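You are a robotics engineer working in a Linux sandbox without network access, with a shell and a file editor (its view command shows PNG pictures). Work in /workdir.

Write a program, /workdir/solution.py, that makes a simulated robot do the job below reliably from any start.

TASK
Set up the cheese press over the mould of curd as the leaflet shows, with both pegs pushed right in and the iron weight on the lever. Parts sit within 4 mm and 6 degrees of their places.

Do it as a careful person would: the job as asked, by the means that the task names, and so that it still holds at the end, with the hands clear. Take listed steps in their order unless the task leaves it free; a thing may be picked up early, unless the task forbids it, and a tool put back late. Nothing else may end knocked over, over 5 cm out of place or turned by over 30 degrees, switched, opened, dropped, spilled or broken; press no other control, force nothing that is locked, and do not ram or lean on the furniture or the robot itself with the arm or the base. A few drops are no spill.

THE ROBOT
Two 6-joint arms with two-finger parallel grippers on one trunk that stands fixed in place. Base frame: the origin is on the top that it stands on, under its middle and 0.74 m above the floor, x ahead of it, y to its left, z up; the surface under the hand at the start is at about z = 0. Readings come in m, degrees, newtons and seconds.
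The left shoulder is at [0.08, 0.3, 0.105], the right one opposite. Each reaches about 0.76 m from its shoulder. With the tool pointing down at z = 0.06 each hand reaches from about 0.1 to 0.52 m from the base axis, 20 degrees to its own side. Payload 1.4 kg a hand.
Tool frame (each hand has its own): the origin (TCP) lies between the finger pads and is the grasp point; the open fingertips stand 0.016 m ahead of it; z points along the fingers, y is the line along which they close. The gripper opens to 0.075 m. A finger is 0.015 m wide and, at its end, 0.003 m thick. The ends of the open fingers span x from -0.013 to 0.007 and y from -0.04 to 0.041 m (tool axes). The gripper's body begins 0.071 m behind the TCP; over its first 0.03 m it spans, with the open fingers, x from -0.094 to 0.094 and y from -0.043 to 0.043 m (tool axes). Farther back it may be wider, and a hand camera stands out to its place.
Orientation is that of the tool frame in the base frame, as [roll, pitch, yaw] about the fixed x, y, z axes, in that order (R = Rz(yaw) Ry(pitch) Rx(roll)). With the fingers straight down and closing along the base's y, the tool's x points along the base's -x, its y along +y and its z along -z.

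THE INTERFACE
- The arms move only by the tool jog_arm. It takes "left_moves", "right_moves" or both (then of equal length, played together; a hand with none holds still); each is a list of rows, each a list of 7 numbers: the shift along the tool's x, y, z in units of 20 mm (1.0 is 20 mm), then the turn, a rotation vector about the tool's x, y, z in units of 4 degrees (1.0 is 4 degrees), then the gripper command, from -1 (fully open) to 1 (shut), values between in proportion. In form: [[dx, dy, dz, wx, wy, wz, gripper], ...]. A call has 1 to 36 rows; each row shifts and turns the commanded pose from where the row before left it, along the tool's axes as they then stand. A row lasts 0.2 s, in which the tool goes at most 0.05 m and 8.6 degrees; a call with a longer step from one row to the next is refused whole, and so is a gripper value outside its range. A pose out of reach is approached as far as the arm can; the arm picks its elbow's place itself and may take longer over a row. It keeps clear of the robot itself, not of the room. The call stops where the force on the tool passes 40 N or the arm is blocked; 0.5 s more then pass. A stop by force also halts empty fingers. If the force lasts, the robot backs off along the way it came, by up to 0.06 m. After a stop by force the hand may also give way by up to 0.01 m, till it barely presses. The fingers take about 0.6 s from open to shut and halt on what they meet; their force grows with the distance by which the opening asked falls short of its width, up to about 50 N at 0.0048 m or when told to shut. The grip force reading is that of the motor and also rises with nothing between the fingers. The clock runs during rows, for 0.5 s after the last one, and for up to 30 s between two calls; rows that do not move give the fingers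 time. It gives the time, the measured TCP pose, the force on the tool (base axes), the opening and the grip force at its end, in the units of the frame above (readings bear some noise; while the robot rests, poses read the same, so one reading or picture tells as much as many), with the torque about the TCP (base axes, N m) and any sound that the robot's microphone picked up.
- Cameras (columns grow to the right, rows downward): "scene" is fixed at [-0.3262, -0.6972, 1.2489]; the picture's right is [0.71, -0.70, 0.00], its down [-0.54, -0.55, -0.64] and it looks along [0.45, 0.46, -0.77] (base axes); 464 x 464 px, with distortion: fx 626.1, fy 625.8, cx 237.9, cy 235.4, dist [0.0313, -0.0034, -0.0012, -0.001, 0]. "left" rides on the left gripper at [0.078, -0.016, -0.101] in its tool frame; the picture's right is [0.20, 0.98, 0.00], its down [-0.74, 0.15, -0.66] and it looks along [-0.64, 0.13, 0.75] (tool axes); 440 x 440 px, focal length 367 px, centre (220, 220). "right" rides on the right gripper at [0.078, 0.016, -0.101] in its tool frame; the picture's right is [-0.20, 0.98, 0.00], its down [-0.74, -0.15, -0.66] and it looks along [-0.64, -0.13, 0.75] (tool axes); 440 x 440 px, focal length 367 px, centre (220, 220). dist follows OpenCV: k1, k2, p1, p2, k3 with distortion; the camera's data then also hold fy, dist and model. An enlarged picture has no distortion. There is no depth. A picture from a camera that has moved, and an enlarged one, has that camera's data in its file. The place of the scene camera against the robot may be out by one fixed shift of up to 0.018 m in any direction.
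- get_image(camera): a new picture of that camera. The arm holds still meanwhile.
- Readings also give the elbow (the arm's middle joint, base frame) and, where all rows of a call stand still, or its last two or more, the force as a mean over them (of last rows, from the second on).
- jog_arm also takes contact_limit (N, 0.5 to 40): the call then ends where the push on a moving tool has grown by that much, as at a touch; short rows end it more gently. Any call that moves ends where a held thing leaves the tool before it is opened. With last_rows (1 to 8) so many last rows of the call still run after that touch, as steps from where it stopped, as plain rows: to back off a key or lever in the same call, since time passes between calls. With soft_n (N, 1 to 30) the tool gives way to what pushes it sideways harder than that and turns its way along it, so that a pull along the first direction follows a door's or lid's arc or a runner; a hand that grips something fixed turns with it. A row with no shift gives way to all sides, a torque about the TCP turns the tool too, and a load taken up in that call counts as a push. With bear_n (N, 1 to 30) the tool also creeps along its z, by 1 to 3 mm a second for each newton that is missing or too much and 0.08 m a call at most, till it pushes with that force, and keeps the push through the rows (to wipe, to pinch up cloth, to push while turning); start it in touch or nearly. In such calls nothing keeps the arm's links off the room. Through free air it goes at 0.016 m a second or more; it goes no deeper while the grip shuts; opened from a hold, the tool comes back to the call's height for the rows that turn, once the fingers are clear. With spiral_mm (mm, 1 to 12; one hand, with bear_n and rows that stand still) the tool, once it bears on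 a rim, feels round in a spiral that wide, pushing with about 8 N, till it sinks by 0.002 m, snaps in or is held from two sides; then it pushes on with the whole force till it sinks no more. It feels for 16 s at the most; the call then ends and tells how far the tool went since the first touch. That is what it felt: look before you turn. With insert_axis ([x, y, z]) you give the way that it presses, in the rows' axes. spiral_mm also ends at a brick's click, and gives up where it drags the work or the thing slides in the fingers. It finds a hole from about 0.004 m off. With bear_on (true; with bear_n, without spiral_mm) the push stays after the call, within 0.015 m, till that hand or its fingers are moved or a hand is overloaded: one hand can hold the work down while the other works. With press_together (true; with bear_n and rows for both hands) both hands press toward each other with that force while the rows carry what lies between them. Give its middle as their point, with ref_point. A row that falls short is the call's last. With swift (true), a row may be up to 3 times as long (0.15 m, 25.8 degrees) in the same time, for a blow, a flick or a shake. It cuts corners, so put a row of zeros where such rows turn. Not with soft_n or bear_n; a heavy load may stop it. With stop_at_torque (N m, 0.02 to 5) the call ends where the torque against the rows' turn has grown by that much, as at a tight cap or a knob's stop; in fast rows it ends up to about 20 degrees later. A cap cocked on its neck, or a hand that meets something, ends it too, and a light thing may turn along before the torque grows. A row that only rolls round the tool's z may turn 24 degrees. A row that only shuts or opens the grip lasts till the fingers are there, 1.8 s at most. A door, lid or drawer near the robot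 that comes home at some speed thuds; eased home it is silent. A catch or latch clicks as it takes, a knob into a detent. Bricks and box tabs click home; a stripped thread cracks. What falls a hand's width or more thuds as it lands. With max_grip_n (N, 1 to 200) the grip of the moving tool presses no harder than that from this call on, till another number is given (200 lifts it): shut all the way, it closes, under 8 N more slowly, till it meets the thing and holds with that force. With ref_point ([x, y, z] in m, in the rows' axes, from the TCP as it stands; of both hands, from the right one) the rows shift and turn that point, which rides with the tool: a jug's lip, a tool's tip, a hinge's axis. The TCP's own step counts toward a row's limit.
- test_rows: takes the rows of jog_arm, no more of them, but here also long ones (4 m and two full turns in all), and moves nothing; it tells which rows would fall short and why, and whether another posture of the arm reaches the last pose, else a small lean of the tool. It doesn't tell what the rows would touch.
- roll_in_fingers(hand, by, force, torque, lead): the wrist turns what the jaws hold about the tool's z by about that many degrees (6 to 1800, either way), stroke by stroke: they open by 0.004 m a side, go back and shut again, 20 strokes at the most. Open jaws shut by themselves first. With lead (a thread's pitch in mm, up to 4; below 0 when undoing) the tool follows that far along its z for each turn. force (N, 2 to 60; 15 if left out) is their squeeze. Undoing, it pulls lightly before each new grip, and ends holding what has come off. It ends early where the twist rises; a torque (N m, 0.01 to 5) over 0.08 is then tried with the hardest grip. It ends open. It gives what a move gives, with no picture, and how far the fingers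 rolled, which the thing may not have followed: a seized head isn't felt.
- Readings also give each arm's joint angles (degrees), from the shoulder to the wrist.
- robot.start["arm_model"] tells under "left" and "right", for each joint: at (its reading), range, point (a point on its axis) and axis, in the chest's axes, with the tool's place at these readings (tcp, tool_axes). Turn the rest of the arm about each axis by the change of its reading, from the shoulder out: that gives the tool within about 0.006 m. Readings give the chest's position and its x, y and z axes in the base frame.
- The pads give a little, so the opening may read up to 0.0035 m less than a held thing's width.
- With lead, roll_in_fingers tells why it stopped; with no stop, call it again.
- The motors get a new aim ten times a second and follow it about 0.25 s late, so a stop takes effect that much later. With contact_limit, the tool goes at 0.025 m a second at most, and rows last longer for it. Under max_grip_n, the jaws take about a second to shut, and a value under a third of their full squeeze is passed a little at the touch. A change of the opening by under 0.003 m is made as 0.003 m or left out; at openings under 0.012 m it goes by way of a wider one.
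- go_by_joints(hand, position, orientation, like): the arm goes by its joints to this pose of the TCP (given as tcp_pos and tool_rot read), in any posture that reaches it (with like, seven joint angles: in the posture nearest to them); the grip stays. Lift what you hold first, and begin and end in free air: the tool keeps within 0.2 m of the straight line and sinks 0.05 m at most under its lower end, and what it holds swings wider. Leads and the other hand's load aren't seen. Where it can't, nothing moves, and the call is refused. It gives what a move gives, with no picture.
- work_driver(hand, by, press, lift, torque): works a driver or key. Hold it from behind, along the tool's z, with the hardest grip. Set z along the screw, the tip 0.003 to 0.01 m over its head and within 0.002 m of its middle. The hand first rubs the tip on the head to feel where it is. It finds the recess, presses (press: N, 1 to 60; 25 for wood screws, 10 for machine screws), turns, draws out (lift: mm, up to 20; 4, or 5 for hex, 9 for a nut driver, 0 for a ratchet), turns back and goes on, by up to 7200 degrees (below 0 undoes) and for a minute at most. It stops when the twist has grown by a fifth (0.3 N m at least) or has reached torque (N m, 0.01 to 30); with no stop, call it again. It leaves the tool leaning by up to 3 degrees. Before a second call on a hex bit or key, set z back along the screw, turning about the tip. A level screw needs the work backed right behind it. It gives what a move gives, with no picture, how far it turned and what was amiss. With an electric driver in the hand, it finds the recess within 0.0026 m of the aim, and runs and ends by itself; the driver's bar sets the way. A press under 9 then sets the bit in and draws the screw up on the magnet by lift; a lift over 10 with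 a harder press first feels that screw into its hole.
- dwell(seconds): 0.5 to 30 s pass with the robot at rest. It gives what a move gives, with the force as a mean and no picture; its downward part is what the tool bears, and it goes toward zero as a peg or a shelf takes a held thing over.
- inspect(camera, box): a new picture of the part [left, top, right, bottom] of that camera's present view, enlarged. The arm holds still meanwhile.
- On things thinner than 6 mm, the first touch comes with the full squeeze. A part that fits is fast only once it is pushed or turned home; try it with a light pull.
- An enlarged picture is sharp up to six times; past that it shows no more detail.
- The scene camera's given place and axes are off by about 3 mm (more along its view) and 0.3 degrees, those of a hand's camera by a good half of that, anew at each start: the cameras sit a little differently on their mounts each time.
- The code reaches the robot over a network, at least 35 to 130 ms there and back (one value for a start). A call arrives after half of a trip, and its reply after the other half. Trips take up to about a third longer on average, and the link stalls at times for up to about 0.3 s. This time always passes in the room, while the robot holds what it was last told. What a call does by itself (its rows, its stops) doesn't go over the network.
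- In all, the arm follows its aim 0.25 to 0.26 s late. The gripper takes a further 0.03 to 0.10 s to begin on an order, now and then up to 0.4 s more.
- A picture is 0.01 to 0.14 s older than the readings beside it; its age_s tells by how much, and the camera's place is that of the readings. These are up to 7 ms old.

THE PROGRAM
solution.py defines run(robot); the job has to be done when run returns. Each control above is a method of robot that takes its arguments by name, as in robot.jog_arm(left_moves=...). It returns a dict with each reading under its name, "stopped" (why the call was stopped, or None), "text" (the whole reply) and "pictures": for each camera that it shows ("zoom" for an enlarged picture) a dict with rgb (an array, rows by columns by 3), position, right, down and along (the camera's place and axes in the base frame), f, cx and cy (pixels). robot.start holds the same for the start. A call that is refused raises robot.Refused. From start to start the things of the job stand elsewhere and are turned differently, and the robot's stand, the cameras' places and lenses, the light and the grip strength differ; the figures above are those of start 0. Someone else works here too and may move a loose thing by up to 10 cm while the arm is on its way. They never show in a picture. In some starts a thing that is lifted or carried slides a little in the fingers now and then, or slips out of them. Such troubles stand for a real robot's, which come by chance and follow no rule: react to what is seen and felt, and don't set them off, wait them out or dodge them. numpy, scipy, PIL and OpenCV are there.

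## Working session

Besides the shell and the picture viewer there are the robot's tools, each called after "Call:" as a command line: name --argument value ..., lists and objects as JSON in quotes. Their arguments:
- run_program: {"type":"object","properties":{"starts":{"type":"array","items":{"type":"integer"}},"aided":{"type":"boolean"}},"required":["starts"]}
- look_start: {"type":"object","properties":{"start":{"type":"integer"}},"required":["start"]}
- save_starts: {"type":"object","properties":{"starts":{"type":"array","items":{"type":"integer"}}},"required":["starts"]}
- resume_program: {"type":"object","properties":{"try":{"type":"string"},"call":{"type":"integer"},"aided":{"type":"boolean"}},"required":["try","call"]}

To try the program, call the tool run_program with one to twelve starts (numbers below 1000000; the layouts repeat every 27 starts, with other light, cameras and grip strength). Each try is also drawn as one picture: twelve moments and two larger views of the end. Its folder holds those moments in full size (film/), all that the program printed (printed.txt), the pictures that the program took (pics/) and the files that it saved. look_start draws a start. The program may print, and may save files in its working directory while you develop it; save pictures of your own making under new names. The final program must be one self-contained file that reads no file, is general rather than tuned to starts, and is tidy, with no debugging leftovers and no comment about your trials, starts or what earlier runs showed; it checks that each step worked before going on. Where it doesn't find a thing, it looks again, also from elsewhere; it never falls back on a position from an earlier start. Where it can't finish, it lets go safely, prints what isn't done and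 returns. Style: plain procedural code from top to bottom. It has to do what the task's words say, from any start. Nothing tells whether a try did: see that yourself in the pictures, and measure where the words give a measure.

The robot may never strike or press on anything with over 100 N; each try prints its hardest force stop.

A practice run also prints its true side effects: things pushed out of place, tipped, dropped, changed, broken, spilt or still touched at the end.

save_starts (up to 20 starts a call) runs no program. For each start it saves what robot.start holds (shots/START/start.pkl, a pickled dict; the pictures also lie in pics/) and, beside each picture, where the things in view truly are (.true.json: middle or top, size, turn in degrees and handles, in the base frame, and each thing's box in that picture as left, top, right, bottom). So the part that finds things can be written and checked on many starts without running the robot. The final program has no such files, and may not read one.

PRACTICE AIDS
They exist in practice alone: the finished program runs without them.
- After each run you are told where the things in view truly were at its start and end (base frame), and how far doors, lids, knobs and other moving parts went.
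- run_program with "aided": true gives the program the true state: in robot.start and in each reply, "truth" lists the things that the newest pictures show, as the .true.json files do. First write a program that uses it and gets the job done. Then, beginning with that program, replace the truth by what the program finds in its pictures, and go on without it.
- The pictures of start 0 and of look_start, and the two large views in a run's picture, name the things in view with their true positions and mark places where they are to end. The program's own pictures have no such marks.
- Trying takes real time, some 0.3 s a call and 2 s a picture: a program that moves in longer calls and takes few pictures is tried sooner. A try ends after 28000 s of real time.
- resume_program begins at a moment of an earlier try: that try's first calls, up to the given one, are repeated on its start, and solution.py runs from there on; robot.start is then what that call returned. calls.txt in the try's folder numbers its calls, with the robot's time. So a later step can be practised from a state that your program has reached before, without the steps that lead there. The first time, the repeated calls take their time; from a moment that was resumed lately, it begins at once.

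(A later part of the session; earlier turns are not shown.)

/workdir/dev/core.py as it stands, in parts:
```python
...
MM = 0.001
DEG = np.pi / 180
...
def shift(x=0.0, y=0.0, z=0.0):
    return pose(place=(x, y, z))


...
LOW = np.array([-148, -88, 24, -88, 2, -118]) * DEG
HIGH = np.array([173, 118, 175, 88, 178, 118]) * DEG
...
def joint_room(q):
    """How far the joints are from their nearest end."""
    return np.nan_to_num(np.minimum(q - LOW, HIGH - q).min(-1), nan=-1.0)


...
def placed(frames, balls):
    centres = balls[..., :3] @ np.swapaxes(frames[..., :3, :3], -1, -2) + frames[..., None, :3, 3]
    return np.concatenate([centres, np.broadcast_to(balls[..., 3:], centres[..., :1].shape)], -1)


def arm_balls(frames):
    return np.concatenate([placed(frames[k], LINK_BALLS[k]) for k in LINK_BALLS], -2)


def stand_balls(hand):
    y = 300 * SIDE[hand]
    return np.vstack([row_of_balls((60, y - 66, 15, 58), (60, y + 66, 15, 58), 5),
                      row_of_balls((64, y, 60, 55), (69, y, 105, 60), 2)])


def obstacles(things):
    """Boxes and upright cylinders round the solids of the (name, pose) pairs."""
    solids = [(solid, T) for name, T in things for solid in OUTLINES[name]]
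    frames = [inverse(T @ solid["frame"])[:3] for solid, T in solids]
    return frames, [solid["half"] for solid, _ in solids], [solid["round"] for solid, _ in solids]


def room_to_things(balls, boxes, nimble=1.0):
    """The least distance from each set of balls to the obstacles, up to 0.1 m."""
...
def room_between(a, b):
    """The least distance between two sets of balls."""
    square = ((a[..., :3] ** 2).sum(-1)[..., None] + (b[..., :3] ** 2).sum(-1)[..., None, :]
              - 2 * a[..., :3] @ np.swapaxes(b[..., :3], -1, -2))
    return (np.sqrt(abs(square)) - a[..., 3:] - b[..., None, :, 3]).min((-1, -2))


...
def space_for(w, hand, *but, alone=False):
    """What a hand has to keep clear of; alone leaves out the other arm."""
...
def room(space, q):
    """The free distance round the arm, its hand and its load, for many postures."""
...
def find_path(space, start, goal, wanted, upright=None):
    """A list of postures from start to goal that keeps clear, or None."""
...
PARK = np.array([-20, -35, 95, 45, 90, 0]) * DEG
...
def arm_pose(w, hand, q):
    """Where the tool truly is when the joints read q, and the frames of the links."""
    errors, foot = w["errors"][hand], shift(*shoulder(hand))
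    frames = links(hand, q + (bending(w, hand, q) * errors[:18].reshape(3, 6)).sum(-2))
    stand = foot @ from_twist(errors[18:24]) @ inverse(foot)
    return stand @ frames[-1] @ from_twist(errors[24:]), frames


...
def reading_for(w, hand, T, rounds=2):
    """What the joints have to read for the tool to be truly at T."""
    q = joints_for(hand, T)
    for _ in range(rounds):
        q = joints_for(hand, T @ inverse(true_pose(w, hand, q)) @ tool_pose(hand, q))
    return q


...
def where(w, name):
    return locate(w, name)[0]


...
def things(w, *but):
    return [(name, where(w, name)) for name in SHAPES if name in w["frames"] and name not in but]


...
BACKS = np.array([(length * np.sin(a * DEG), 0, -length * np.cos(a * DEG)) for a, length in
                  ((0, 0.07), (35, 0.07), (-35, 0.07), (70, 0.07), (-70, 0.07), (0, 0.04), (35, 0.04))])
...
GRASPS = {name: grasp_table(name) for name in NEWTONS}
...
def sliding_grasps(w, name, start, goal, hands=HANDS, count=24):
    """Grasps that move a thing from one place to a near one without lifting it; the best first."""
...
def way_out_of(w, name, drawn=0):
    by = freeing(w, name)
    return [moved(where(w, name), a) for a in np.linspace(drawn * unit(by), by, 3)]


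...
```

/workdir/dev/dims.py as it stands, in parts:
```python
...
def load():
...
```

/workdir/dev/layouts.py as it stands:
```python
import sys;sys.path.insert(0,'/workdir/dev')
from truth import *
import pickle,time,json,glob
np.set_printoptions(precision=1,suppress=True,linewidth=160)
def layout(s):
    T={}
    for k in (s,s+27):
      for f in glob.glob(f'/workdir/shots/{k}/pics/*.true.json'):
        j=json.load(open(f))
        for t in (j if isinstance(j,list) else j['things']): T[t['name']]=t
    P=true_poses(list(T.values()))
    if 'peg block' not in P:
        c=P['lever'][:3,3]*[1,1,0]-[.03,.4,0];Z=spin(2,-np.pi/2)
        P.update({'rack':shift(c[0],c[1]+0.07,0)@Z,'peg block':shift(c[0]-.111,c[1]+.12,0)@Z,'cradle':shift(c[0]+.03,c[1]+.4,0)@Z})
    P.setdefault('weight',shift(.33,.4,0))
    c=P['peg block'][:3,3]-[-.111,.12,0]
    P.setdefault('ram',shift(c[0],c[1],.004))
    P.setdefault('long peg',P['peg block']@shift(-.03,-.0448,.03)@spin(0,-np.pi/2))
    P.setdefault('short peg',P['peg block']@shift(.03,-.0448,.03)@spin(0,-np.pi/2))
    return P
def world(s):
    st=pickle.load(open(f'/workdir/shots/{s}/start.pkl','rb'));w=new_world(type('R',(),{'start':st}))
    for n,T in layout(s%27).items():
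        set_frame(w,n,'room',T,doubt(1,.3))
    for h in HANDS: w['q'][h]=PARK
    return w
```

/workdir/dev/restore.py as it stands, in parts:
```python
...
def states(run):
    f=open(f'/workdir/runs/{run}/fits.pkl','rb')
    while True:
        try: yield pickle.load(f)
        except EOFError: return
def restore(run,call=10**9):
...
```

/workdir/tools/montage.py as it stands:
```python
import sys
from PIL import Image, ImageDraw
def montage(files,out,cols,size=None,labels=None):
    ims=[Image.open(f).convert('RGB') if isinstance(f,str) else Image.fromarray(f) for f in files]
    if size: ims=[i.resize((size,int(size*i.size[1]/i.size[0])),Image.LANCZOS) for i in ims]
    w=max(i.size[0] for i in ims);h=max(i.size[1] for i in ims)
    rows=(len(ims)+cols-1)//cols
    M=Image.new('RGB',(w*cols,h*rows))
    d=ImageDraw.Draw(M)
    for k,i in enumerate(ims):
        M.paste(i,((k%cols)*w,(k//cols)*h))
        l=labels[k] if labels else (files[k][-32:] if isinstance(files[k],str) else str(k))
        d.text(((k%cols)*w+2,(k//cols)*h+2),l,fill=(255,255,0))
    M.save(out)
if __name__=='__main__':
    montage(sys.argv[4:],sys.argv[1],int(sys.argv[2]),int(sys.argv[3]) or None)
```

```bash
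cd /workdir && awk '$1>1440' runs/027_start26/log.txt | grep -a -v "path\|arrived\|weigh" | awk '$1>1500 || !/fit/' | cut -c1-140 | head -130
```

```text
1444.1   415 line up short peg [43.2  0.9] 0.62
1444.1   416 watch right ['drilled post', 'short peg'] 40 0.62 [0.4 0.5 0.5]
1450.6   417 line up short peg [43.1  0.8] 0.49
1450.6   417 TAKE lever right [54.2 -6.7 22.2] [0.9 0.5 0. ] 2
1465.8   421 at grasp 0.45 [ 0.3 -1.3 -0.   0.4  0.1 -0.2] [ 1.7  0.9 -0.9]
1468.8   421 at grasp 0.2 [ 0.1  0.9  0.5 -0.  -0.2 -0.3] [-0.3 -0.3  0.1]
1471.5   421 at grasp 0 [ 0.5  0.3  0.   0.1 -0.1  0.1] [-2.9 -2.8  0.2]
1473.5   422 closed 21.6 54.2
1474.6   422 LEVEL [-1.  -0.5  6.9] [-0.2  4.9  0.1] [-1.3 -1.3 -0.1]
1478.3   422 LEVEL [ 0.  -0.3  0.7] [0. 0. 0.] [-2.8 -2.3  0. ]
1479.8   422 line up short peg [46.3  1.6] 0.54
1483.0   422 line up short peg [42.   1.2] 0.67
1486.5   423 line up short peg [41.3  3.3] 0.7
1489.9   423 line up short peg [41.4  2.1] 0.74
1492.5   423 line up short peg [41.8  0.7] 0.74
1492.5   423 drive [41.8  0.7] -3.2 [-2.4  3.9 -0.2] 0.1
1493.9   423 drive [35.5  2.3] -0.3 [ 1.6 -2.6 -0.2] 0.3
1495.1   423 drive [30.6  0.3] 0.9 [ 3.1 -5.   0. ] 0.2
1496.3   423 drive [26.6  0.5] 1.1 [ 3.3 -5.   0.3] 0.2
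1497.2   423 drive [21.5  0.8] -0.1 [ 1.7 -2.6 -0. ] 0.2
1498.4   423 drive [16.5  0.1] 0.4 [ 2.4 -3.8 -0.2] 0.3
1498.4   423 drive [18.1  0.2] 0.4 [ 2.4 -3.8 -0.2] 0.2
1499.8   423 drive [10.5  0.2] -0.3 [ 1.4 -2.4  0. ] 0.1
1500.7   423 drive [5.9 0.4] 0.7 [ 2.7 -4.   0.5] 0.2
1501.7   423 drive [0.7 0.2] 0.7 [ 2.6 -4.   0.5] 0.1
1502.6   423 drive [-2.6  0.6] 1.0 [ 2.8 -3.9  0.5] 0.2
1502.6   423 driven [-2.6  0.6]
1508.1   423    fit 1132 right lever q0.71 s2.3 n1170 
1508.1   424    fit 1133 left drilled post q0.65 s1.8 n1386 
1508.1   424    fit 1133 left lever q0.72 s2.3 n904 
1508.1   424    fit 1134 scene drilled post q0.71 s2.4 n679 
1508.1   424    fit 1134 scene lever q0.81 s1.6 n1611 
1522.6   426    fit 1140 left drilled post q0.47 s1.7 n958 slid 12
1522.6   426    fit BAD 1140 left short peg q0.24 s4.0 n363 
1522.6   426 EXAMINE short peg [-2.  0.] 2.09
1522.6   427 watch left ['drilled post', 'short peg'] 40 2.09 [0.8 0.8 0.8]
1528.4   427    fit BAD 1143 left lever q0.20 s4.1 n346 
1528.4   427    fit BAD 1143 left drilled post q0.18 s2.9 n480 
1528.4   427    fit 1143 left rail q0.42 s1.5 n360 
1528.4   427    fit BAD 1143 left short peg q0.28 s3.4 n208 
1528.4   428    fit BAD 1144 left drilled post q0.19 s3.0 n1273 
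1528.4   428    fit BAD 1144 left short peg q0.20 s4.5 n675 
1528.4   428 EXAMINE short peg [-2.  0.] 2.09
1528.4   429 watch right ['drilled post', 'short peg'] 40 2.09 [0.8 0.8 0.8]
1535.9   429    fit BAD 1147 right lever q0.21 s3.6 n927 
1535.9   429    fit BAD 1147 right drilled post q0.22 s3.3 n534 
1535.9   429    fit 1147 right rail q0.74 s0.5 n432 
1535.9   429    fit 1147 right ram q0.82 s1.8 n67 
1535.9   429    fit BAD 1147 right short peg q0.06 s0.8 n169 
1535.9   429    fit BAD 1148 right drilled post q0.20 s3.0 n1290 slid 3
1535.9   430    fit BAD 1148 right short peg q0.09 s0.9 n579 
1535.9   430 EXAMINE short peg [-2.  0.] 2.09
1535.9   431 watch left ['drilled post', 'short peg'] 40 2.09 [0.8 0.8 0.8]
1541.0   431    fit 1151 left base q0.65 s1.0 n183 slid 45
1541.0   431    fit BAD 1151 left lever q0.17 s2.9 n349 
1541.0   431    fit 1151 left cradle q0.54 s0.8 n151 
1541.0   431    fit BAD 1151 left drilled post q0.19 s1.3 n570 
1541.0   431    fit BAD 1151 left plain post q0.21 s3.3 n285 
1541.0   431    fit BAD 1151 left rack q0.06 s1.5 n91 
1541.0   431    fit BAD 1151 left rail q0.26 s0.4 n774 
1541.0   431    fit BAD 1151 left mould q0.26 s3.6 n186 
1541.0   431    fit 1151 left peg block q0.62 s1.1 n174 
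1541.0   431    fit BAD 1151 left dish q0.11 s0.8 n216 
1541.0   431    fit BAD 1151 left short peg q0.23 s4.0 n174 
1541.0   431    fit BAD 1152 left drilled post q0.15 s2.1 n1318 
1541.0   431    fit BAD 1152 left short peg q0.22 s3.4 n546 slid 3
1541.0   431 EXAMINE short peg [-2.  0.] 2.09
1541.0   432 watch right ['drilled post', 'short peg'] 40 2.09 [0.7 0.7 0.8]
1548.2   433    fit BAD 1155 right lever q0.50 s4.9 n894 
1548.2   433    fit BAD 1155 right drilled post q0.11 s1.2 n543 
1548.2   433    fit 1155 right rail q0.45 s1.7 n459 
1548.2   433    fit BAD 1155 right ram q0.19 s0.5 n97 
1548.2   433    fit BAD 1155 right short peg q0.21 s4.3 n244 
1548.2   433    fit BAD 1156 right drilled post q0.07 s1.3 n1368 
1548.2   433    fit BAD 1156 right short peg q0.08 s1.0 n534 
1548.2   433 RESULT short peg [-0.  0.  2.  0.  0.  0.] False
1548.2   433 TRUTH base [ 346. -173.    0.] -81.0 believed [ 349.6 -204.4    0. ]
1548.2   433 TRUTH dish [-54.6   0.5  55. ] -7.0 0 [0.046, 0.064] believed [-54.8   0.7  54.8]
1548.2   433 TRUTH mould [-54.6   0.5  86. ] -25.0 0 [0.05, 0.122] believed [-54.8   1.2  86.1]
1548.2   433 TRUTH follower [-54.6   0.5 117. ] 35.0 0 [0.098, 0.136] believed [-55.4   0.9 117.2]
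1548.2   433 TRUTH drilled post [-129.7   -0.7  136. ] -81.0 0 [0.017, 0.255] believed [-101.3   -1.9  135.3]
1548.2   433 TRUTH plain post [ 20.2  -0.2 136. ] -81.0 0 [0.017, 0.255] believed [ 20.2   0.2 135.9]
1548.2   433 TRUTH rail [-54.7  -0.4 173. ] 99.0 180 [0.165, 0.181] believed [-54.6   0.2 173.1]
1548.2   433 TRUTH ram [-54.7  -0.4 179. ] -81.0 0 [0.136, 0.222] believed [-54.7  -0.2 179. ]
1548.2   433 TRUTH lever [  3.1   0.5 241. ] -81.0 1 [0.208, 0.274] believed [ 46.1 -11.  217.8]
1548.2   433 TRUTH long peg [-128.8  -27.2   31. ] -80.0 90 [0.019, 0.042] believed [-129.9  -26.1   30.9]
1548.2   433 TRUTH short peg [-128.7   -7.   233. ] -109.0 90 [0.224, 0.242] believed [-86.3  -8.  231.2]
1548.2   433    fit BAD 1157 scene base q0.57 s0.7 n417 slid 45
1548.2   433    fit BAD 1157 scene lever q0.30 s3.5 n339 
1548.2   433    fit 1157 scene cradle q0.59 s0.3 n153 
1548.2   434    fit BAD 1157 scene plain post q0.17 s1.2 n172 
1548.2   434    fit 1157 scene rack q0.85 s0.1 n430 
1548.2   434    fit 1157 scene peg block q0.86 s0.3 n241 
1548.2   434    fit BAD 1157 scene dish q0.26 s2.6 n85 
1548.2   434 SEEK short peg
1548.2   440 find scene short peg 0.02 WRONG 826mm 22d
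1548.2   444 find left short peg 0.12 WRONG 342mm 67d
1548.2   452 find right short peg 0.14 WRONG 1000mm 114d
1583.0   459 find scene short peg 0.03 WRONG 835mm 153d
1583.0   460 overlook [ 350. -120.   20.] [(np.float64(28.3), 20), (np.float64(0.0), 0)] 61.33
1596.3   460 confirm left base 0.1 0.55 2.72 faith 0.57 0.08
1596.3   460 confirm left mould 0.26 0.5 2.53 faith 0.6 0.02
1596.3   460 confirm left leaflet 0.81 0.23 2.33 faith 0.45 0.02
1596.3   461 confirm left drilled post 0.01 0.38 4.37 faith 0.57 0.46
1596.3   461 confirm left plain post 0.22 0.07 1.72 faith 0.6 0.36
1596.3   461 confirm left lever 0.0 0.24 6.03 faith 0.59 0.45
1596.3   461 confirm left cradle 0.49 1.0 1.28 faith 0.6 0.02
1596.3   462 confirm left rail 0.05 0.48 1.5 faith 0.27 0.02
1596.3   462 confirm left dish 0.0 0.31 1.41 faith 0.58 0.02
1596.3   462 confirm left long peg 0.0 0.88 1.55 faith 0.45 0.02
1596.3   462 find left short peg 0.0 
1596.3   463 overlook [ 310. -160.   20.] [(np.float64(32.1), 17), (np.float64(0.0), 0)] 93.81
1602.6   463 confirm left base 0.1 0.75 2.91 faith 0.51 0.07
1602.6   464 confirm left mould 0.28 0.66 2.56 faith 0.6 0.02
1602.6   464 confirm left leaflet 0.84 0.25 1.67 faith 0.49 0.02
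1602.6   464 confirm left drilled post 0.0 0.82 4.32 faith 0.44 0.45
1602.6   464 confirm left plain post 0.22 0.6 1.54 faith 0.6 0.43
1602.6   465 confirm left peg block 0.66 0.71 1.3 faith 0.6 0.02
1602.6   465 confirm left rack 0.79 0.59 0.82 faith 0.6 0.02
1602.6   465 confirm left lever 0.01 0.96 5.92 faith 0.42 0.46
1602.6   465 confirm left cradle 0.42 0.5 0.81 faith 0.6 0.02
1602.6   466 confirm left rail 0.09 0.79 1.31 faith 0.2 0.02
1602.6   466 confirm left dish 0.18 0.59 1.23 faith 0.57 0.02
1602.6   466 confirm left follower 0.41 0.41 0.84 faith 0.6 0.02
1602.6   466 confirm left ram 0.0 0.0 1.33 faith 0.49 0.02
1602.6   467 confirm left long peg 0.0 0.92 1.39 faith 0.28 0.02
1602.6   472 find left short peg 0.08 WRONG 395mm 56d
1602.6   473 overlook [230.  40.  20.] [(np.float64(19.6), 1), (np.float64(23.3), 3)] 81.9
1623.1   473 confirm right base 0.01 0.13 2.55 faith 0.51 0.07
1623.1   473 confirm right leaflet 0.66 0.19 2.85 faith 0.51 0.02
```

```bash
cd /workdir && awk '$1>1500 && $1<1530' runs/027_start26/log.txt | cut -c1-140 | head -40; grep -a -n " 11[34][0-9] \|^11[34]" runs/027_start26/calls.txt | head -20 | cut -c1-200; cd runs/027_start26; ls fits | grep "^11[2-5]" | tr '\n' ' '; cd /workdir; python3 tools/montage.py v/a.png 3 520 runs/027_start26/fits/{1132,1133,1134,1140,1143,1144}.png; awk '$1>725 && $1<750' runs/027_start25/log.txt | grep -a -v "fit\|TRUTH" | cut -c1-100 | head -24
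```

```text
1500.7   423 drive [5.9 0.4] 0.7 [ 2.7 -4.   0.5] 0.2
1501.7   423 drive [0.7 0.2] 0.7 [ 2.6 -4.   0.5] 0.1
1502.6   423 drive [-2.6  0.6] 1.0 [ 2.8 -3.9  0.5] 0.2
1502.6   423 driven [-2.6  0.6]
1508.1   423    fit 1132 right lever q0.71 s2.3 n1170 
1508.1   424    fit 1133 left drilled post q0.65 s1.8 n1386 
1508.1   424    fit 1133 left lever q0.72 s2.3 n904 
1508.1   424    fit 1134 scene drilled post q0.71 s2.4 n679 
1508.1   424    fit 1134 scene lever q0.81 s1.6 n1611 
1508.1   425 path right 0.04 4
1517.1   425 arrived right [ 0.9  0.5 -0.6 -0.6  1.3  0.8]
1522.6   426    fit 1140 left drilled post q0.47 s1.7 n958 slid 12
1522.6   426    fit BAD 1140 left short peg q0.24 s4.0 n363 
1522.6   426 EXAMINE short peg [-2.  0.] 2.09
1522.6   427 watch left ['drilled post', 'short peg'] 40 2.09 [0.8 0.8 0.8]
1522.6   427 path left 0.04 3
1528.4   427 arrived left [-0.2 -0.3  0.3  0.1 -0.2  0.1]
1528.4   427    fit BAD 1143 left lever q0.20 s4.1 n346 
1528.4   427    fit BAD 1143 left drilled post q0.18 s2.9 n480 
1528.4   427    fit 1143 left rail q0.42 s1.5 n360 
1528.4   427    fit BAD 1143 left short peg q0.28 s3.4 n208 
1528.4   428    fit BAD 1144 left drilled post q0.19 s3.0 n1273 
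1528.4   428    fit BAD 1144 left short peg q0.20 s4.5 n675 
1528.4   428 EXAMINE short peg [-2.  0.] 2.09
1528.4   429 watch right ['drilled post', 'short peg'] 40 2.09 [0.8 0.8 0.8]
1528.4   429 path right 0.04 3
113:113 129.6 s inspect
114:114 130.0 s inspect
1130:1130 1505.5 s jog_arm
1131:1131 1508.1 s jog_arm
1132:1132 1508.2 s inspect
1133:1133 1508.3 s inspect
1134:1134 1508.5 s inspect
1135:1135 1510.4 s test_rows
1136:1136 1517.1 s jog_arm
1137:1137 1518.3 s jog_arm
1138:1138 1520.0 s jog_arm
1139:1139 1522.6 s jog_arm
1140:1140 1522.7 s inspect
1141:1141 1524.2 s test_rows
1142:1142 1528.4 s jog_arm
1143:1143 1528.5 s inspect
1144:1144 1528.9 s inspect
1145:1145 1530.3 s test_rows
1146:1146 1535.9 s jog_arm
1147:1147 1535.9 s inspect
1124.png 1132.png 1133.png 1134.png 1140.png 1143.png 1144.png 1147.png 1148.png 1151.png 1152.png 1155.png 1156.png 1157.png  725.8   267 RESULT plain post [-0.2  0.2  0.2 -0.3  0.   0.3] True
 725.8   278 ROUTE long peg 0.95 0.05 0.05
 725.8   278 TAKE long peg right [ -0.   -8.8 -19.4] [ 0.3 -0.  -0.9] 0
 725.8   278 path left 0.04 2
 743.6   278 arrived left [-0.3  0.  -0.4  0.  -0.9 -0.2]
 743.6   281 path right 0.04 None
 743.6   285 path right 0.02 None
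 743.6   289 path right 0.02 None
 743.6   293 path right 0.01 None
 743.6   305 ROUTE long peg 0.76 0.05 0.05
 743.6   305 TAKE long peg right [  2.4  -8.8 -26.2] [ 0.5  0.2 -0.8] 0
 743.6   309 path right 0.04 None
 743.6   313 path right 0.02 None
 743.6   317 path right 0.02 None
 743.6   321 path right 0.01 None
 743.6   335 ROUTE long peg 0.65 0.05 0.05
 743.6   335 TAKE long peg right [ -0.   -7.6 -20.8] [ 0.5 -0.  -0.9] 4
 743.6   339 path right 0.04 None
 743.6   343 path right 0.02 None
 743.6   347 path right 0.02 None
 743.6   351 path right 0.01 None
 743.6   365 ROUTE long peg 0.52 0.05 0.05
 743.6   365 TAKE long peg right [  3.1  -5.3 -22. ] [ 0.6  0.4 -0.7] 0
 743.6   369 path right 0.04 None
```

View /workdir/v/a.png

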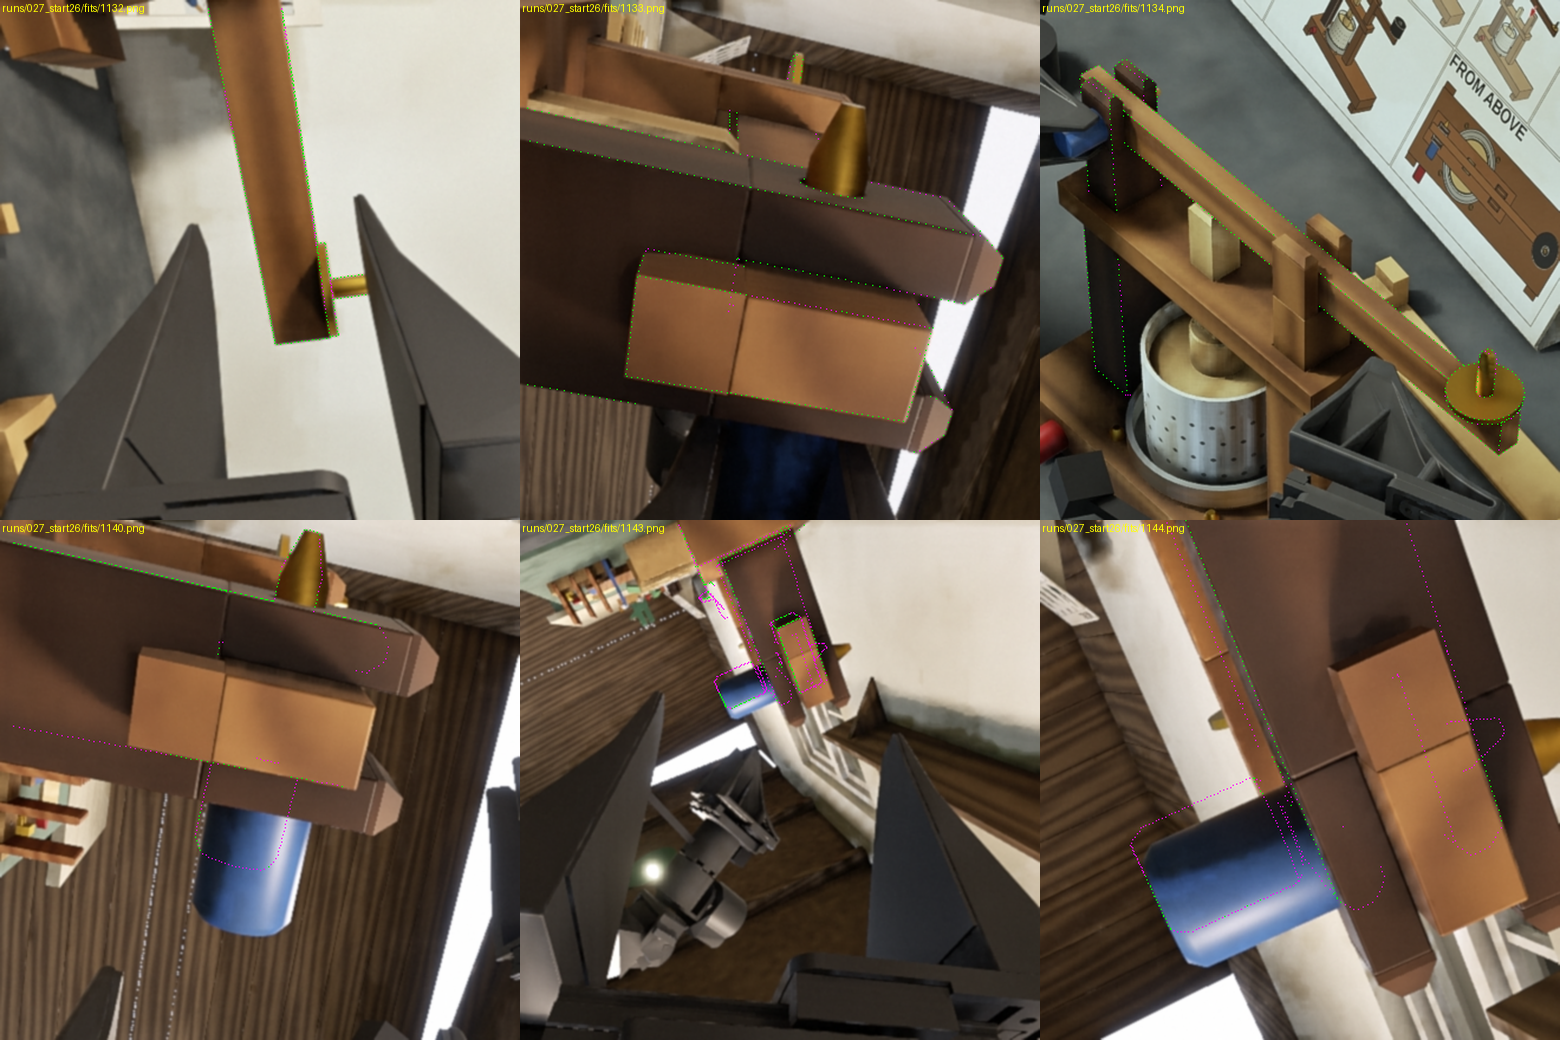

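```bash
cd /workdir && cat dev/restore.py; cat src/p4_fitting.py | sed -n 95,243p
```

```text
import sys;sys.path.insert(0,'/workdir/dev')
from layouts import *
def states(run):
    f=open(f'/workdir/runs/{run}/fits.pkl','rb')
    while True:
        try: yield pickle.load(f)
        except EOFError: return
def restore(run,call=10**9):
    last=None
    for s in states(run):
        if s['call']>call: break
        last=s
    st=pickle.load(open('/workdir/shots/0/start.pkl','rb'));w=new_world(type('R',(),{'start':st}))
    w.update(last['w'])
    ys=np.concatenate([apply(T,CORNERS[n])[:,1] for n,T in things(w)]);w['span']=(ys.min(),ys.max())
    w['log']=sys.stdout
    return w
    """Edge directions as complex pictures: any edge, toward warm, toward light."""
    if 0 not in view["maps"]:
        tones = view["tones"]
        g = (cv2.Sobel(tones, -1, 1, 0) + 1j * cv2.Sobel(tones, -1, 0, 1)) / 8
        power = abs(g[..., 0]) ** 2 + 0.5 * abs(g[..., 1]) ** 2
        maps = [(g[..., 0] ** 2 + 0.5 * g[..., 1] ** 2) / (power + 0.035 ** 2),
                g[..., 1] / np.hypot(abs(g[..., 1]), 0.07),
                g[..., 0] / np.hypot(abs(g[..., 0]), 0.07)]
        view["maps"][0] = np.array(maps, np.complex64)
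    if blur not in view["maps"]:
        maps = view["maps"][0].view(np.float32).reshape(3, view["size"], -1, 2)
        maps = np.array([cv2.GaussianBlur(m, (0, 0), blur) for m in maps]).view(np.complex64)[..., 0]
        maps *= np.hypot(1, 0.7 * blur)
        maps[:, [0, -1]] = maps[:, :, [0, -1]] = 0
        view["maps"][blur] = maps
    return view["maps"][blur]


def edge_support(view, marks, uv, blur):
    """How well the picture's edges agree with each of the marks, if they fall at uv."""
    way = marks["normal"] @ [1, -1j]
    way = np.where(marks["kind"] == 0, way ** 2 * np.where(marks["outline"], 1, 0.6), way)
    u, v = np.moveaxis(np.clip(uv + 0.5, 0, view["size"] - 1).astype(int), -1, 0)
    return np.minimum((edge_maps(view, blur)[marks["kind"], v, u] * way).real, 1)


def pixel_motion(view, T, X):
    """How the pixels of points X move with a small twist of the part at T."""
    local = apply(inverse(T), X)
    motion = np.concatenate([np.broadcast_to(np.eye(3), (len(X), 3, 3)),
                             np.cross(np.eye(3), local[:, None])], 1) @ T[:3, :3].T
    slope = X[:, None, :2] / X[:, None, 2:]
    return (motion[..., :2] - slope * motion[..., 2:]) * view["f"] / X[:, None, 2:]


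def coarse_twists(view, marks, T, root, rng):
    """The likeliest twists (in units of root's columns) that lay the marks on edges."""
    motion = np.einsum("nik,ij->jnk", pixel_motion(view, T, marks["X"]), root).reshape(6, -1)
    basis, reach, _ = np.linalg.svd(motion, full_matrices=False)
    reach = reach / np.sqrt(len(marks["X"]))
    uv = pixels(view, marks["X"])
    blurs = [b for b in (12, 8, 5, 3, 2, 1.2) if b < max(reach[0] / 2.5, 1.3)][-5:]
    z = rng.normal(size=(2500 if len(blurs) > 1 else 500, 6)) * np.where(reach > blurs[0] / 2, 1.3, 0)
    z[0] = 0
    for step, blur in enumerate(np.repeat(blurs, 2)):
        moved = uv + (z @ basis.T @ motion).reshape(len(z), -1, 2)
        score = edge_support(view, marks, moved, blur).mean(1) - 0.006 * (z ** 2).sum(1)
        order = np.argsort(-score)[:40]
        best = z[order]
        jitter = np.minimum(0.6, (0.8 if step % 2 else 1.2) * blur / np.maximum(reach, 1e-6))
        z = np.vstack([best, best[(rng.random(600) ** 2 * 40).astype(int)]
                       + rng.normal(size=(600, 6)) * jitter * rng.random((600, 1))])
    apart = np.linalg.norm((best - best[0]) * reach, axis=1) > 3
    return np.vstack([best[:1], best[apart][:1]]) @ basis.T


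def edge_offsets(view, marks, span):
    """The offsets and strengths of the picture's edges across each mark."""
    steps = np.arange(-span - 2, span + 2.1, 0.5)
    normal = marks["normal"][:, None, None]
    uv = (pixels(view, marks["X"])[:, None, None] + steps[:, None, None] * normal
          + np.array([-1.3, 0, 1.3])[:, None] * normal[..., ::-1] * [1, -1]).astype(np.float32)
    rgb, tones = (cv2.remap(view[key], uv.reshape(len(uv), -1, 2), None, cv2.INTER_CUBIC,
                            borderMode=cv2.BORDER_REPLICATE).reshape(len(uv), -1, 3, 3).mean(2)
                  for key in ("rgb", "tones"))
    slope = np.linalg.norm(rgb[:, 2:] - rgb[:, :-2], axis=2)
    before, here, after = slope[:, 2:-4], slope[:, 3:-3], slope[:, 4:-2]
    peak = (here >= before) & (here > after)
    offset = steps[4:-4] + 0.25 * (after - before) / np.maximum(2 * here - before - after, 1e-6)
    step = tones[:, 7:-1] - tones[:, 1:-7]
    plain = np.hypot(step[..., 0], 0.7 * step[..., 1])
    kind = marks["kind"][:, None]
    size = np.where(kind == 1, np.maximum(step[..., 1] + 0.25 * abs(step[..., 0]), 0),
                    np.where(kind == 2, np.maximum(step[..., 0], 0), plain))
    strength = size ** 2 / (size ** 2 + np.where(kind == 0, 0.09, 0.16) ** 2)
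    return np.where(peak, offset, 0), strength * peak


def settle(view, name, prior, root, z, others):
    """Refines a twist from the prior pose till the part's edges lie on the picture's."""
    for span, widths in ((5, (2.5, 1.8, 1.3)), (3, (1.2, 0.9, 0.8))):
        T = prior @ from_twist(root @ z[:6])
        marks = edge_marks(view, name, T, others, 260)
        if len(marks["X"]) < 12:
            return None
        scale = np.clip(0.0004 * view["f"] / marks["X"][:, 2].mean(), 1, 2)
        offset, strength = edge_offsets(view, marks, round(span * scale))
        rows = np.einsum("nik,nk->ni", pixel_motion(view, T, marks["X"]), marks["normal"])
        swell = marks["outward"] * np.hypot(0.3, 0.0002 * view["f"] / marks["X"][:, 2])
        A, start = np.c_[rows @ root, swell], np.r_[z[:6], 0]
        z = start
        noise = np.hypot(0.35, 0.00015 * view["f"] / marks["X"][:, 2])
        noise *= np.sqrt(max(len(A) / 25, 1))
        for width in np.repeat(widths, 2) * scale:
            miss = offset - (A @ (z - start))[:, None]
            match = strength / (1 + (miss / width) ** 2) ** 2
            found = offset[np.arange(len(A)), match.argmax(1)]
            match = match.max(1)
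            weight = match * np.where(marks["outline"], 1, 0.7) / noise ** 2
            z = np.linalg.solve(A.T * weight @ A + np.eye(7), A.T * weight @ (found + A @ start))
    worth = np.where(marks["outline"], 1, 0.4)
    due = marks["normal"].T * worth * marks["length"]
    by_direction = np.linalg.solve(due @ marks["normal"] + 15 * np.eye(2), due * match @ marks["normal"] + 9 * np.eye(2))
    return {"pose": prior @ from_twist(root @ z[:6]), "surprise": np.linalg.norm(z),
            "middle": apply(inverse(T), marks["X"].mean(0)), "swell": swell * np.sqrt(weight),
            "extent": np.sqrt(marks["X"].var(0)[:2].sum()),
            "quality": match @ worth / worth.sum(), "length": marks["length"].sum(),
            "weakest": np.linalg.eigvals(by_direction).real.min(),
            "count": match.sum(),  # DEV
            "marks": marks, "found": found, "weight": weight, "about": T, "match": match,  # DEV
            "rows": rows * np.sqrt(weight)[:, None],
            "values": (found + A @ start) * np.sqrt(weight)}


def fit_part(view, name, prior, spread, others, rng):
    """Fits a part near its prior pose in the camera's frame; None if too little shows."""
    values, vectors = np.linalg.eigh(spread)
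    root = vectors * np.sqrt(np.maximum(values, 1e-14))
    marks = edge_marks(view, name, prior, others, 110)
    if len(marks["X"]) < 12:
        return None
    fits = [settle(view, name, prior, root, z, others)
            for z in coarse_twists(view, marks, prior, root, rng)]
    return max((f for f in fits if f), key=lambda f: f["quality"] - 0.004 * f["surprise"] ** 2,
               default=None)


def finger_solids(opening):
    levels = [(-61, -96, 24), (-47, -96, 24), (-38, -62, 19), (-15, -33, 9), (17, -6, 4)]
    solids = []
    for side in (1, -1):
        rings = [[(x, -0.5 * side, z), (8, -0.5 * side, z), (8, y * side, z), (x, y * side, z)][::side]
                 for z, x, y in levels]
        solids += [loft(rings[k:k + 2], "robot", at=shift(y=side * opening / 2)) for k in range(4)]
    return solids


HAND_SOLIDS = [box(-43, 0, -84, -56, 106, 126, "robot"), box(-44, 0, -200, -84, 64, 64, "robot")]
LINK_SOLIDS = {0: [box(10, 0, -105, 45, 100, 90, "robot")], 1: [box(0, 0, 0, 305, 85, 95, "robot")],
               2: [box(-55, 0, -35, 285, 85, 85, "robot")], 3: [box(-30, 0, -30, 112, 140, 85, "robot")]}
STALK = [box(45, 0, -128, -94, 120, 60, "robot")]
TRUNK = [box(0, 0, 0, 110, 110, 110, "robot"),
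         box(0, 0, 60, 590, 60, 60, "robot", at=spin(1, -0.29)),
         box(-120, 0, 540, 800, 170, 150, "robot")]
TABLE = [box(330, 0, -30, -0.3, 900, 2000, "table")]
EDGES = {name: all_edges(solids) for name, solids in SHAPES.items()}
# The dish's walls mirror what is round them, and the top of the follower's knob shows no rim.
EDGES["follower"] = tuple(part[EDGES["follower"][0][:, :2, 2].min(1) < 0.037] for part in EDGES["follower"])
EDGES["dish"] = tuple(part[EDGES["dish"][0][:, :2, 2].min(1) > 0.017] for part in EDGES["dish"])
```

```bash
cd /workdir && sed -n 60,217p src/p3_paths.py
```

```text
def arm_balls(frames):
    return np.concatenate([placed(frames[k], LINK_BALLS[k]) for k in LINK_BALLS], -2)


def stand_balls(hand):
    y = 300 * SIDE[hand]
    return np.vstack([row_of_balls((60, y - 66, 15, 58), (60, y + 66, 15, 58), 5),
                      row_of_balls((64, y, 60, 55), (69, y, 105, 60), 2)])


def obstacles(things):
    """Boxes and upright cylinders round the solids of the (name, pose) pairs."""
    solids = [(solid, T) for name, T in things for solid in OUTLINES[name]]
    frames = [inverse(T @ solid["frame"])[:3] for solid, T in solids]
    return frames, [solid["half"] for solid, _ in solids], [solid["round"] for solid, _ in solids]


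def room_to_things(balls, boxes, nimble=1.0):
    """The least distance from each set of balls to the obstacles, up to 0.1 m."""
    least = np.full(len(balls), 0.1)
    low = (balls[..., :3] - balls[..., 3:]).min(1)
    high = (balls[..., :3] + balls[..., 3:]).max(1)
    for frame, half, is_round in zip(*boxes):
        middle, extent = -frame[:, :3].T @ frame[:, 3], abs(frame[:, :3].T) @ half
        apart = np.maximum(low - middle - extent, middle - extent - high).max(1)
        near = apart < np.minimum(least, 0.06)
        if near.any():
            p = abs(balls[near, :, :3] @ frame[:, :3].T + frame[:, 3])
            if is_round:
                p[..., 0], p[..., 1] = np.hypot(p[..., 0], p[..., 1]), 0
            p = np.maximum(p - half, 0)
            distance = np.sqrt(np.einsum("ijk,ijk->ij", p, p)) - balls[near, :, 3]
            least[near] = np.minimum(least[near], (distance * nimble).min(1))
    return least


def room_between(a, b):
    """The least distance between two sets of balls."""
    square = ((a[..., :3] ** 2).sum(-1)[..., None] + (b[..., :3] ** 2).sum(-1)[..., None, :]
              - 2 * a[..., :3] @ np.swapaxes(b[..., :3], -1, -2))
    return (np.sqrt(abs(square)) - a[..., 3:] - b[..., None, :, 3]).min((-1, -2))


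def body_balls(w, hand, q):
    """The balls of an arm, its hand and what it holds."""
    T, frames = arm_pose(w, hand, q)
    return np.concatenate([arm_balls(frames), placed(T, laden_balls(w, hand))], -2)


def laden_balls(w, hand):
    balls, name = hand_balls(hand, w["opening"][hand]), w["held"][hand]
    if name and w["frames"][name][0] == hand:
        return np.vstack([balls, placed(w["frames"][name][1], part_balls(name))])
    return balls


def space_for(w, hand, *but, alone=False):
    """What a hand has to keep clear of; alone leaves out the other arm."""
    other = OTHER[hand]
    robot = [TRUNK_BALLS, stand_balls(other)]
    if not alone:
        robot.append(body_balls(w, other, w["q"][other]))
    return {"w": w, "hand": hand, "balls": laden_balls(w, hand), "robot": np.vstack(robot),
            "boxes": obstacles(things(w, w["held"][hand], *but)), "nimble": 1.0}


def room(space, q):
    """The free distance round the arm, its hand and its load, for many postures."""
    w, hand = space["w"], space["hand"]
    T, frames = arm_pose(w, hand, np.nan_to_num(q))
    arm, tool = arm_balls(frames), placed(T @ w["frames"][hand][1], space["balls"])
    robot = np.minimum.reduce([room_between(tool, space["robot"]) - 0.005,
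                               room_between(arm[:, 2:], space["robot"]) - 0.005,
                               room_between(tool, stand_balls(hand)),
                               room_between(tool, arm[:, :9])])
    floor = ((tool[..., 2] - tool[..., 3]) * space["nimble"]).min(1)
    wall = WALL - (tool[..., 0] + tool[..., 3]).max(1)
    inside = np.minimum(tool[..., 1] - w["span"][0], w["span"][1] - tool[..., 1]) + BORDER
    wall = np.minimum(wall, (np.maximum(inside, tool[..., 2] - TALLEST) - tool[..., 3]).min(1))
    floor = np.minimum(floor, (arm[:, 6:, 2] - arm[:, 6:, 3]).min(1)) - w["floor"]
    return np.minimum.reduce([room_to_things(tool, space["boxes"], space["nimble"]), robot, floor,
                              wall, room_to_things(arm, space["boxes"]) - 0.005])


def fine_steps(a, b, step):
    count = int(np.linalg.norm((b - a) * LEVERS) / step) + 2
    return np.linspace(a, b, count)


def find_path(space, start, goal, wanted, upright=None):
    """A list of postures from start to goal that keeps clear, or None."""
    hand, rng = space["hand"], space["w"]["rng"]
    ends = np.array([start, goal])
    at_ends = room(space, ends)

    def passable(a, b):
        q = fine_steps(a, b, 0.018)
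        away = np.linalg.norm((q[:, None] - ends) * LEVERS, axis=2)
        need = np.minimum(wanted, (at_ends - 0.002 + 0.2 * away).min(1))
        T = tool_pose(hand, q)
        good = abs(np.nan_to_num(joints_for(hand, T), nan=9) - q).max(1) < 0.01
        if upright is not None:
            good &= (T[:, :3, :3] @ upright)[:, 2] > np.cos(20 * DEG)
        return good.all() and (room(space, q) >= need).all()

    def length(*postures):
        q = np.vstack([np.linspace(a, b, 8) for a, b in zip(postures, postures[1:])])
        return np.linalg.norm(np.diff(np.c_[tool_pose(hand, q)[:, :3, 3], 0.3 * q * LEVERS], axis=0), axis=1).sum()

    def sample(attempt):
        if attempt % 4 == 3 and upright is None:
            return rng.uniform(LOW, HIGH) * [0.7, 0.8, 1, 1, 1, 1]
        tree = trees[rng.integers(2)]
        q = tree[rng.integers(len(tree))][0]
        toward = ends[rng.integers(2)] - q
        q = q + rng.uniform() ** 2 * toward + rng.normal(0, 0.25 * rng.uniform(), 6)
        T = moved(tool_pose(hand, q), rng.uniform(0, 0.15) * UP)
        if upright is not None:
            T[:3, :3] = Rotation.from_rotvec(np.cross(T[:3, :3] @ upright, UP)).as_matrix() @ T[:3, :3]
        higher = joints_for(hand, T)
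        return q if np.isnan(higher).any() else higher

    path = [start, goal] if passable(start, goal) else None
    trees = [[(start, None)], [(goal, None)]]
    for attempt in range(0 if path else 400):
        q = np.clip(sample(attempt), LOW + 0.06, HIGH - 0.06)
        if room(space, q[None])[0] < wanted / 2:
            continue
        joined = []
        for tree in trees:
            nodes = np.array([node for node, _ in tree])
            for k in np.argsort(np.linalg.norm((nodes - q) * LEVERS, axis=1))[:2]:
                if passable(nodes[k], q):
                    tree.append((q, tree[k]))
                    joined.append(tree[-1])
                    break
        if len(joined) == 2:
            halves = [[], []]
            for half, node in zip(halves, joined):
                while node:
                    half.append(node[0])
                    node = node[1]
            path = halves[0][::-1] + halves[1][1:]
            break
    for _ in range(12 if path and len(path) > 2 else 0):
        i, j = sorted(rng.choice(len(path), 2, replace=False))
        if j > i + 1 and passable(path[i], path[j]):
            path = path[:i + 1] + path[j:]
    for _ in range(20 * (len(path) - 2) if path and space["w"]["held"][hand] else 0):
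        k = rng.integers(1, len(path) - 1)
        straight = path[k - 1] + rng.uniform() * (path[k + 1] - path[k - 1])
        q = path[k] + rng.uniform(0, 0.7, 6) * (straight - path[k])
        if length(path[k - 1], q, path[k + 1]) < length(*path[k - 1:k + 2]) and (
                passable(path[k - 1], q) and passable(q, path[k + 1])):
            path[k] = q
    return path
```

```bash
cd /workdir && export OMP_NUM_THREADS=1 OPENBLAS_NUM_THREADS=1; grep -a "path right" runs/027_start25/log.txt | awk '{print $1,$5,$6}' | uniq -c | awk '$4=="None"{c[$2]++} $4!="None"{l=$0} END{for(k in c)print k,c[k]}'; awk '$1>690 && $1<744' runs/027_start25/log.txt | grep -a "path\|arrived\|PUT\|watch" | head -12; cat > /tmp/p25.py <<'EOF'
import sys;sys.path.insert(0,'/workdir/dev')
from restore import *
np.set_printoptions(precision=1,suppress=True,linewidth=170)
S=[s for s in states('027_start25')]
calls=[s['call'] for s in S]
import re
L=[l for l in open('/workdir/runs/027_start25/log.txt',errors='ignore') if ' fit ' in l and abs(float(l.split()[0])-743.6)<0.1]
call=int(L[0].split()[3]) if L[0].split()[3]!='BAD' else int(L[0].split()[4])
w=restore('027_start25',call)
print(call, w['q']['right']/DEG, w['q']['left']/DEG, where(w,'right')[:3,3]/MM, where(w,'right')[:3,2])
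sp=space_for(w,'right')
q=w['q']['right']
print('room',room(sp,q[None])/MM)
T,fr=arm_pose(w,'right',q[None]);arm,tool=arm_balls(fr),placed(T,sp['balls'])
for n,P in things(w):
    b=obstacles([(n,P)]);a,t=room_to_things(arm,b)[0],room_to_things(tool,b)[0]
    if min(a,t)<0.05:print(n,a/MM,t/MM,P[:3,3]/MM)
print('stand',room_between(tool,stand_balls('right'))/MM,'self',room_between(tool,arm[:,:9])/MM, 'robot',room_between(tool,sp['robot'])/MM)
print(joint_room(q)/DEG, LOW/DEG,HIGH/DEG)
for wanted in (0.035,0.022,0.012,0.006):
    print(wanted,[ (lambda p: p and len(p))(find_path(sp,q,PARK,wanted)) for _ in range(3)])
EOF
python3 /tmp/p25.py
```

```text
743.6 42
501.5 1
307.1 1
1258.6 29
540.3 1
1179.7 3
238.2 1
411.7 1
 692.2   262 watch left ['base', 'plain post'] 40 1.07 [0.9 0.9 1. ]
 692.2   263 path left 0.04 3
 700.1   263 arrived left [-0.2  0.3  0.5 -0.7  0.1  0.2]
 704.4   265 watch left ['base', 'plain post'] 40 0.69 [0.6 0.6 0.6]
 704.4   265 path left 0.04 2
 708.3   265 arrived left [-0.2 -0.3  0.5 -0.1 -0.3  0.2]
 725.8   278 path left 0.04 2
 743.6   278 arrived left [-0.3  0.  -0.4  0.  -0.9 -0.2]
 743.6   281 path right 0.04 None
 743.6   285 path right 0.02 None
 743.6   289 path right 0.02 None
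 743.6   293 path right 0.01 None
562 [-10.   14.5 103.9  75.4  29.6  75.9] [-19.7 -35.   95.4  45.   90.9   0.2] [ 378.5 -185.6  180.6] [ 0.   0.9 -0.5]
room [17.3]
plain post 100.0 17.812040169666137 [ 376.7 -197.1   16.7]
stand [185.3] self [106.3] robot [343.7]
12.569899294599121 [-148.  -88.   24.  -88.    2. -118.] [173. 118. 175.  88. 178. 118.]
0.035 [None, None, None]
0.022 [None, None, None]
0.012 [5, 4, 5]
0.006 [2, 2, 2]
```

```bash
cd /workdir && export OMP_NUM_THREADS=1 OPENBLAS_NUM_THREADS=1; cat > /tmp/p25b.py <<'EOF'
import sys,time,pickle,os;sys.path.insert(0,'/workdir/dev')
from restore import *
np.set_printoptions(precision=1,suppress=True,linewidth=170)
w=restore('027_start25',562);w['step']='long peg';w['q']['left']=PARK;del w['log']
if not os.path.exists('/tmp/g25.pkl'):
    gs=sliding_grasps(w,'long peg',where(w,'long peg'),way_out_of(w,'long peg',0.05)[0],['right'])[:6]
    pickle.dump(gs,open('/tmp/g25.pkl','wb'))
gs=pickle.load(open('/tmp/g25.pkl','rb'))
for g in gs[:4]:
    w['opening']['right']=GRASPS['long peg']['opening'][g['row']]
    goal=reading_for(w,'right',where(w,'long peg')@g['G']@shift(*BACKS[g['back']]))
    sp=space_for(w,'right');q=w['q']['right']
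    t=time.time()
    print(room(sp,np.array([q,goal]))/MM,[[ (lambda p: p and len(p))(find_path(sp,a,goal,wanted)) for wanted in (0.035,0.022,0.012)] for a in (q,PARK)],round(time.time()-t,1))
EOF
python3 /tmp/p25b.py; sed -n 1,58p src/p3_paths.py | grep -n "def hand_balls" -A22
```

```text
[ 1.  52.4] [[None, None, None], [2, 2, 2]] 11.6
[ 1.  52.5] [[None, None, None], [2, 2, 2]] 10.5
[ 1.  49.4] [[None, None, None], [2, 2, 2]] 12.0
[ 1. 59.] [[None, None, None], [2, 2, 2]] 11.3
21:def hand_balls(hand, opening):
22-    """Balls (x, y, z, radius) that fill the gripper, in the tool's frame; fingers first."""
23-    finger = FINGER_BALLS + [0, opening / 2, 0, 0]
24-    body = [(x, y, -70, 15) for x in (-80, -56, -32, -8) for y in (-30, 0, 30)]
25-    camera = [(85, -17 * SIDE[hand], -109, 20), (-84, 0, -92, 16)]
26-    return np.vstack([np.stack([finger, finger * [1, -1, 1, 1]], 1).reshape(-1, 4),
27-                      np.array(body + camera) * MM,
28-                      row_of_balls((-44, 0, -95, 32), (-44, 0, -170, 34), 4),
29-                      row_of_balls((0, -6 * SIDE[hand], -112, 10),
30-                                   (60, -14 * SIDE[hand], -112, 10), 4)])
31-
32-
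33-def closing_balls(hand, opening, width):
34-    """The open gripper, and the ends of its fingers when they have closed."""
35-    return np.vstack([hand_balls(hand, opening), hand_balls(hand, width)[:18]])
36-
37-
38-# The nearer to the fingertips, the less room a ball of the hand needs at a grasp.
39-NIMBLE = np.repeat([4.0, 2.0, 1.0, 4.0, 2.0], [6, 12, 36, 6, 12])
40-
41-
42-def part_balls(name):
43-    balls = []
```

```bash
cd /workdir && export OMP_NUM_THREADS=1 OPENBLAS_NUM_THREADS=1; cat tools/pic.py; sed -n 1,40p src/p4_fitting.py | grep -n "def make_view" -A16; python3 tools/pic.py runs/027_start26 1140
```

```text
import sys,glob
def pic(run,call):
    lines=[l.split() for l in open(run+'/calls.txt')]
    k=sum(1 for l in lines[:call] if l[-1]=='inspect')
    return sorted(glob.glob(run+'/pics/*_zoom.png'),key=lambda f:int(f.split('/')[-1].split('_')[0]))[k-1]
if __name__=='__main__':
    print(' '.join(pic(sys.argv[1],int(c)) for c in sys.argv[2:]))
15:def make_view(picture):
16-    rgb = picture["rgb"].astype(np.float32)
17-    log = np.log(cv2.GaussianBlur(rgb, (0, 0), 0.8) + 12)
18-    return {"rgb": cv2.GaussianBlur(rgb, (0, 0), 0.6), "f": picture["f"], "size": len(rgb),
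19-            "centre": np.array([picture["cx"], picture["cy"]]) - 0.5, "maps": {},
20-            "tones": np.dstack([log.mean(2), log[..., 0] - log[..., 2], log[..., 0] - log[..., 1]])}
21-
22-
23-def pixels(view, points):
24-    return points[..., :2] / np.maximum(points[..., 2:], 1e-3) * view["f"] + view["centre"]
25-
26-
27-def rays_through(view, uv):
28-    return np.c_[(uv - view["centre"]) / view["f"], np.ones(len(uv))]
29-
30-
31-def in_frame(view, uv, border=3):
runs/027_start26/pics/1198_zoom.png
```

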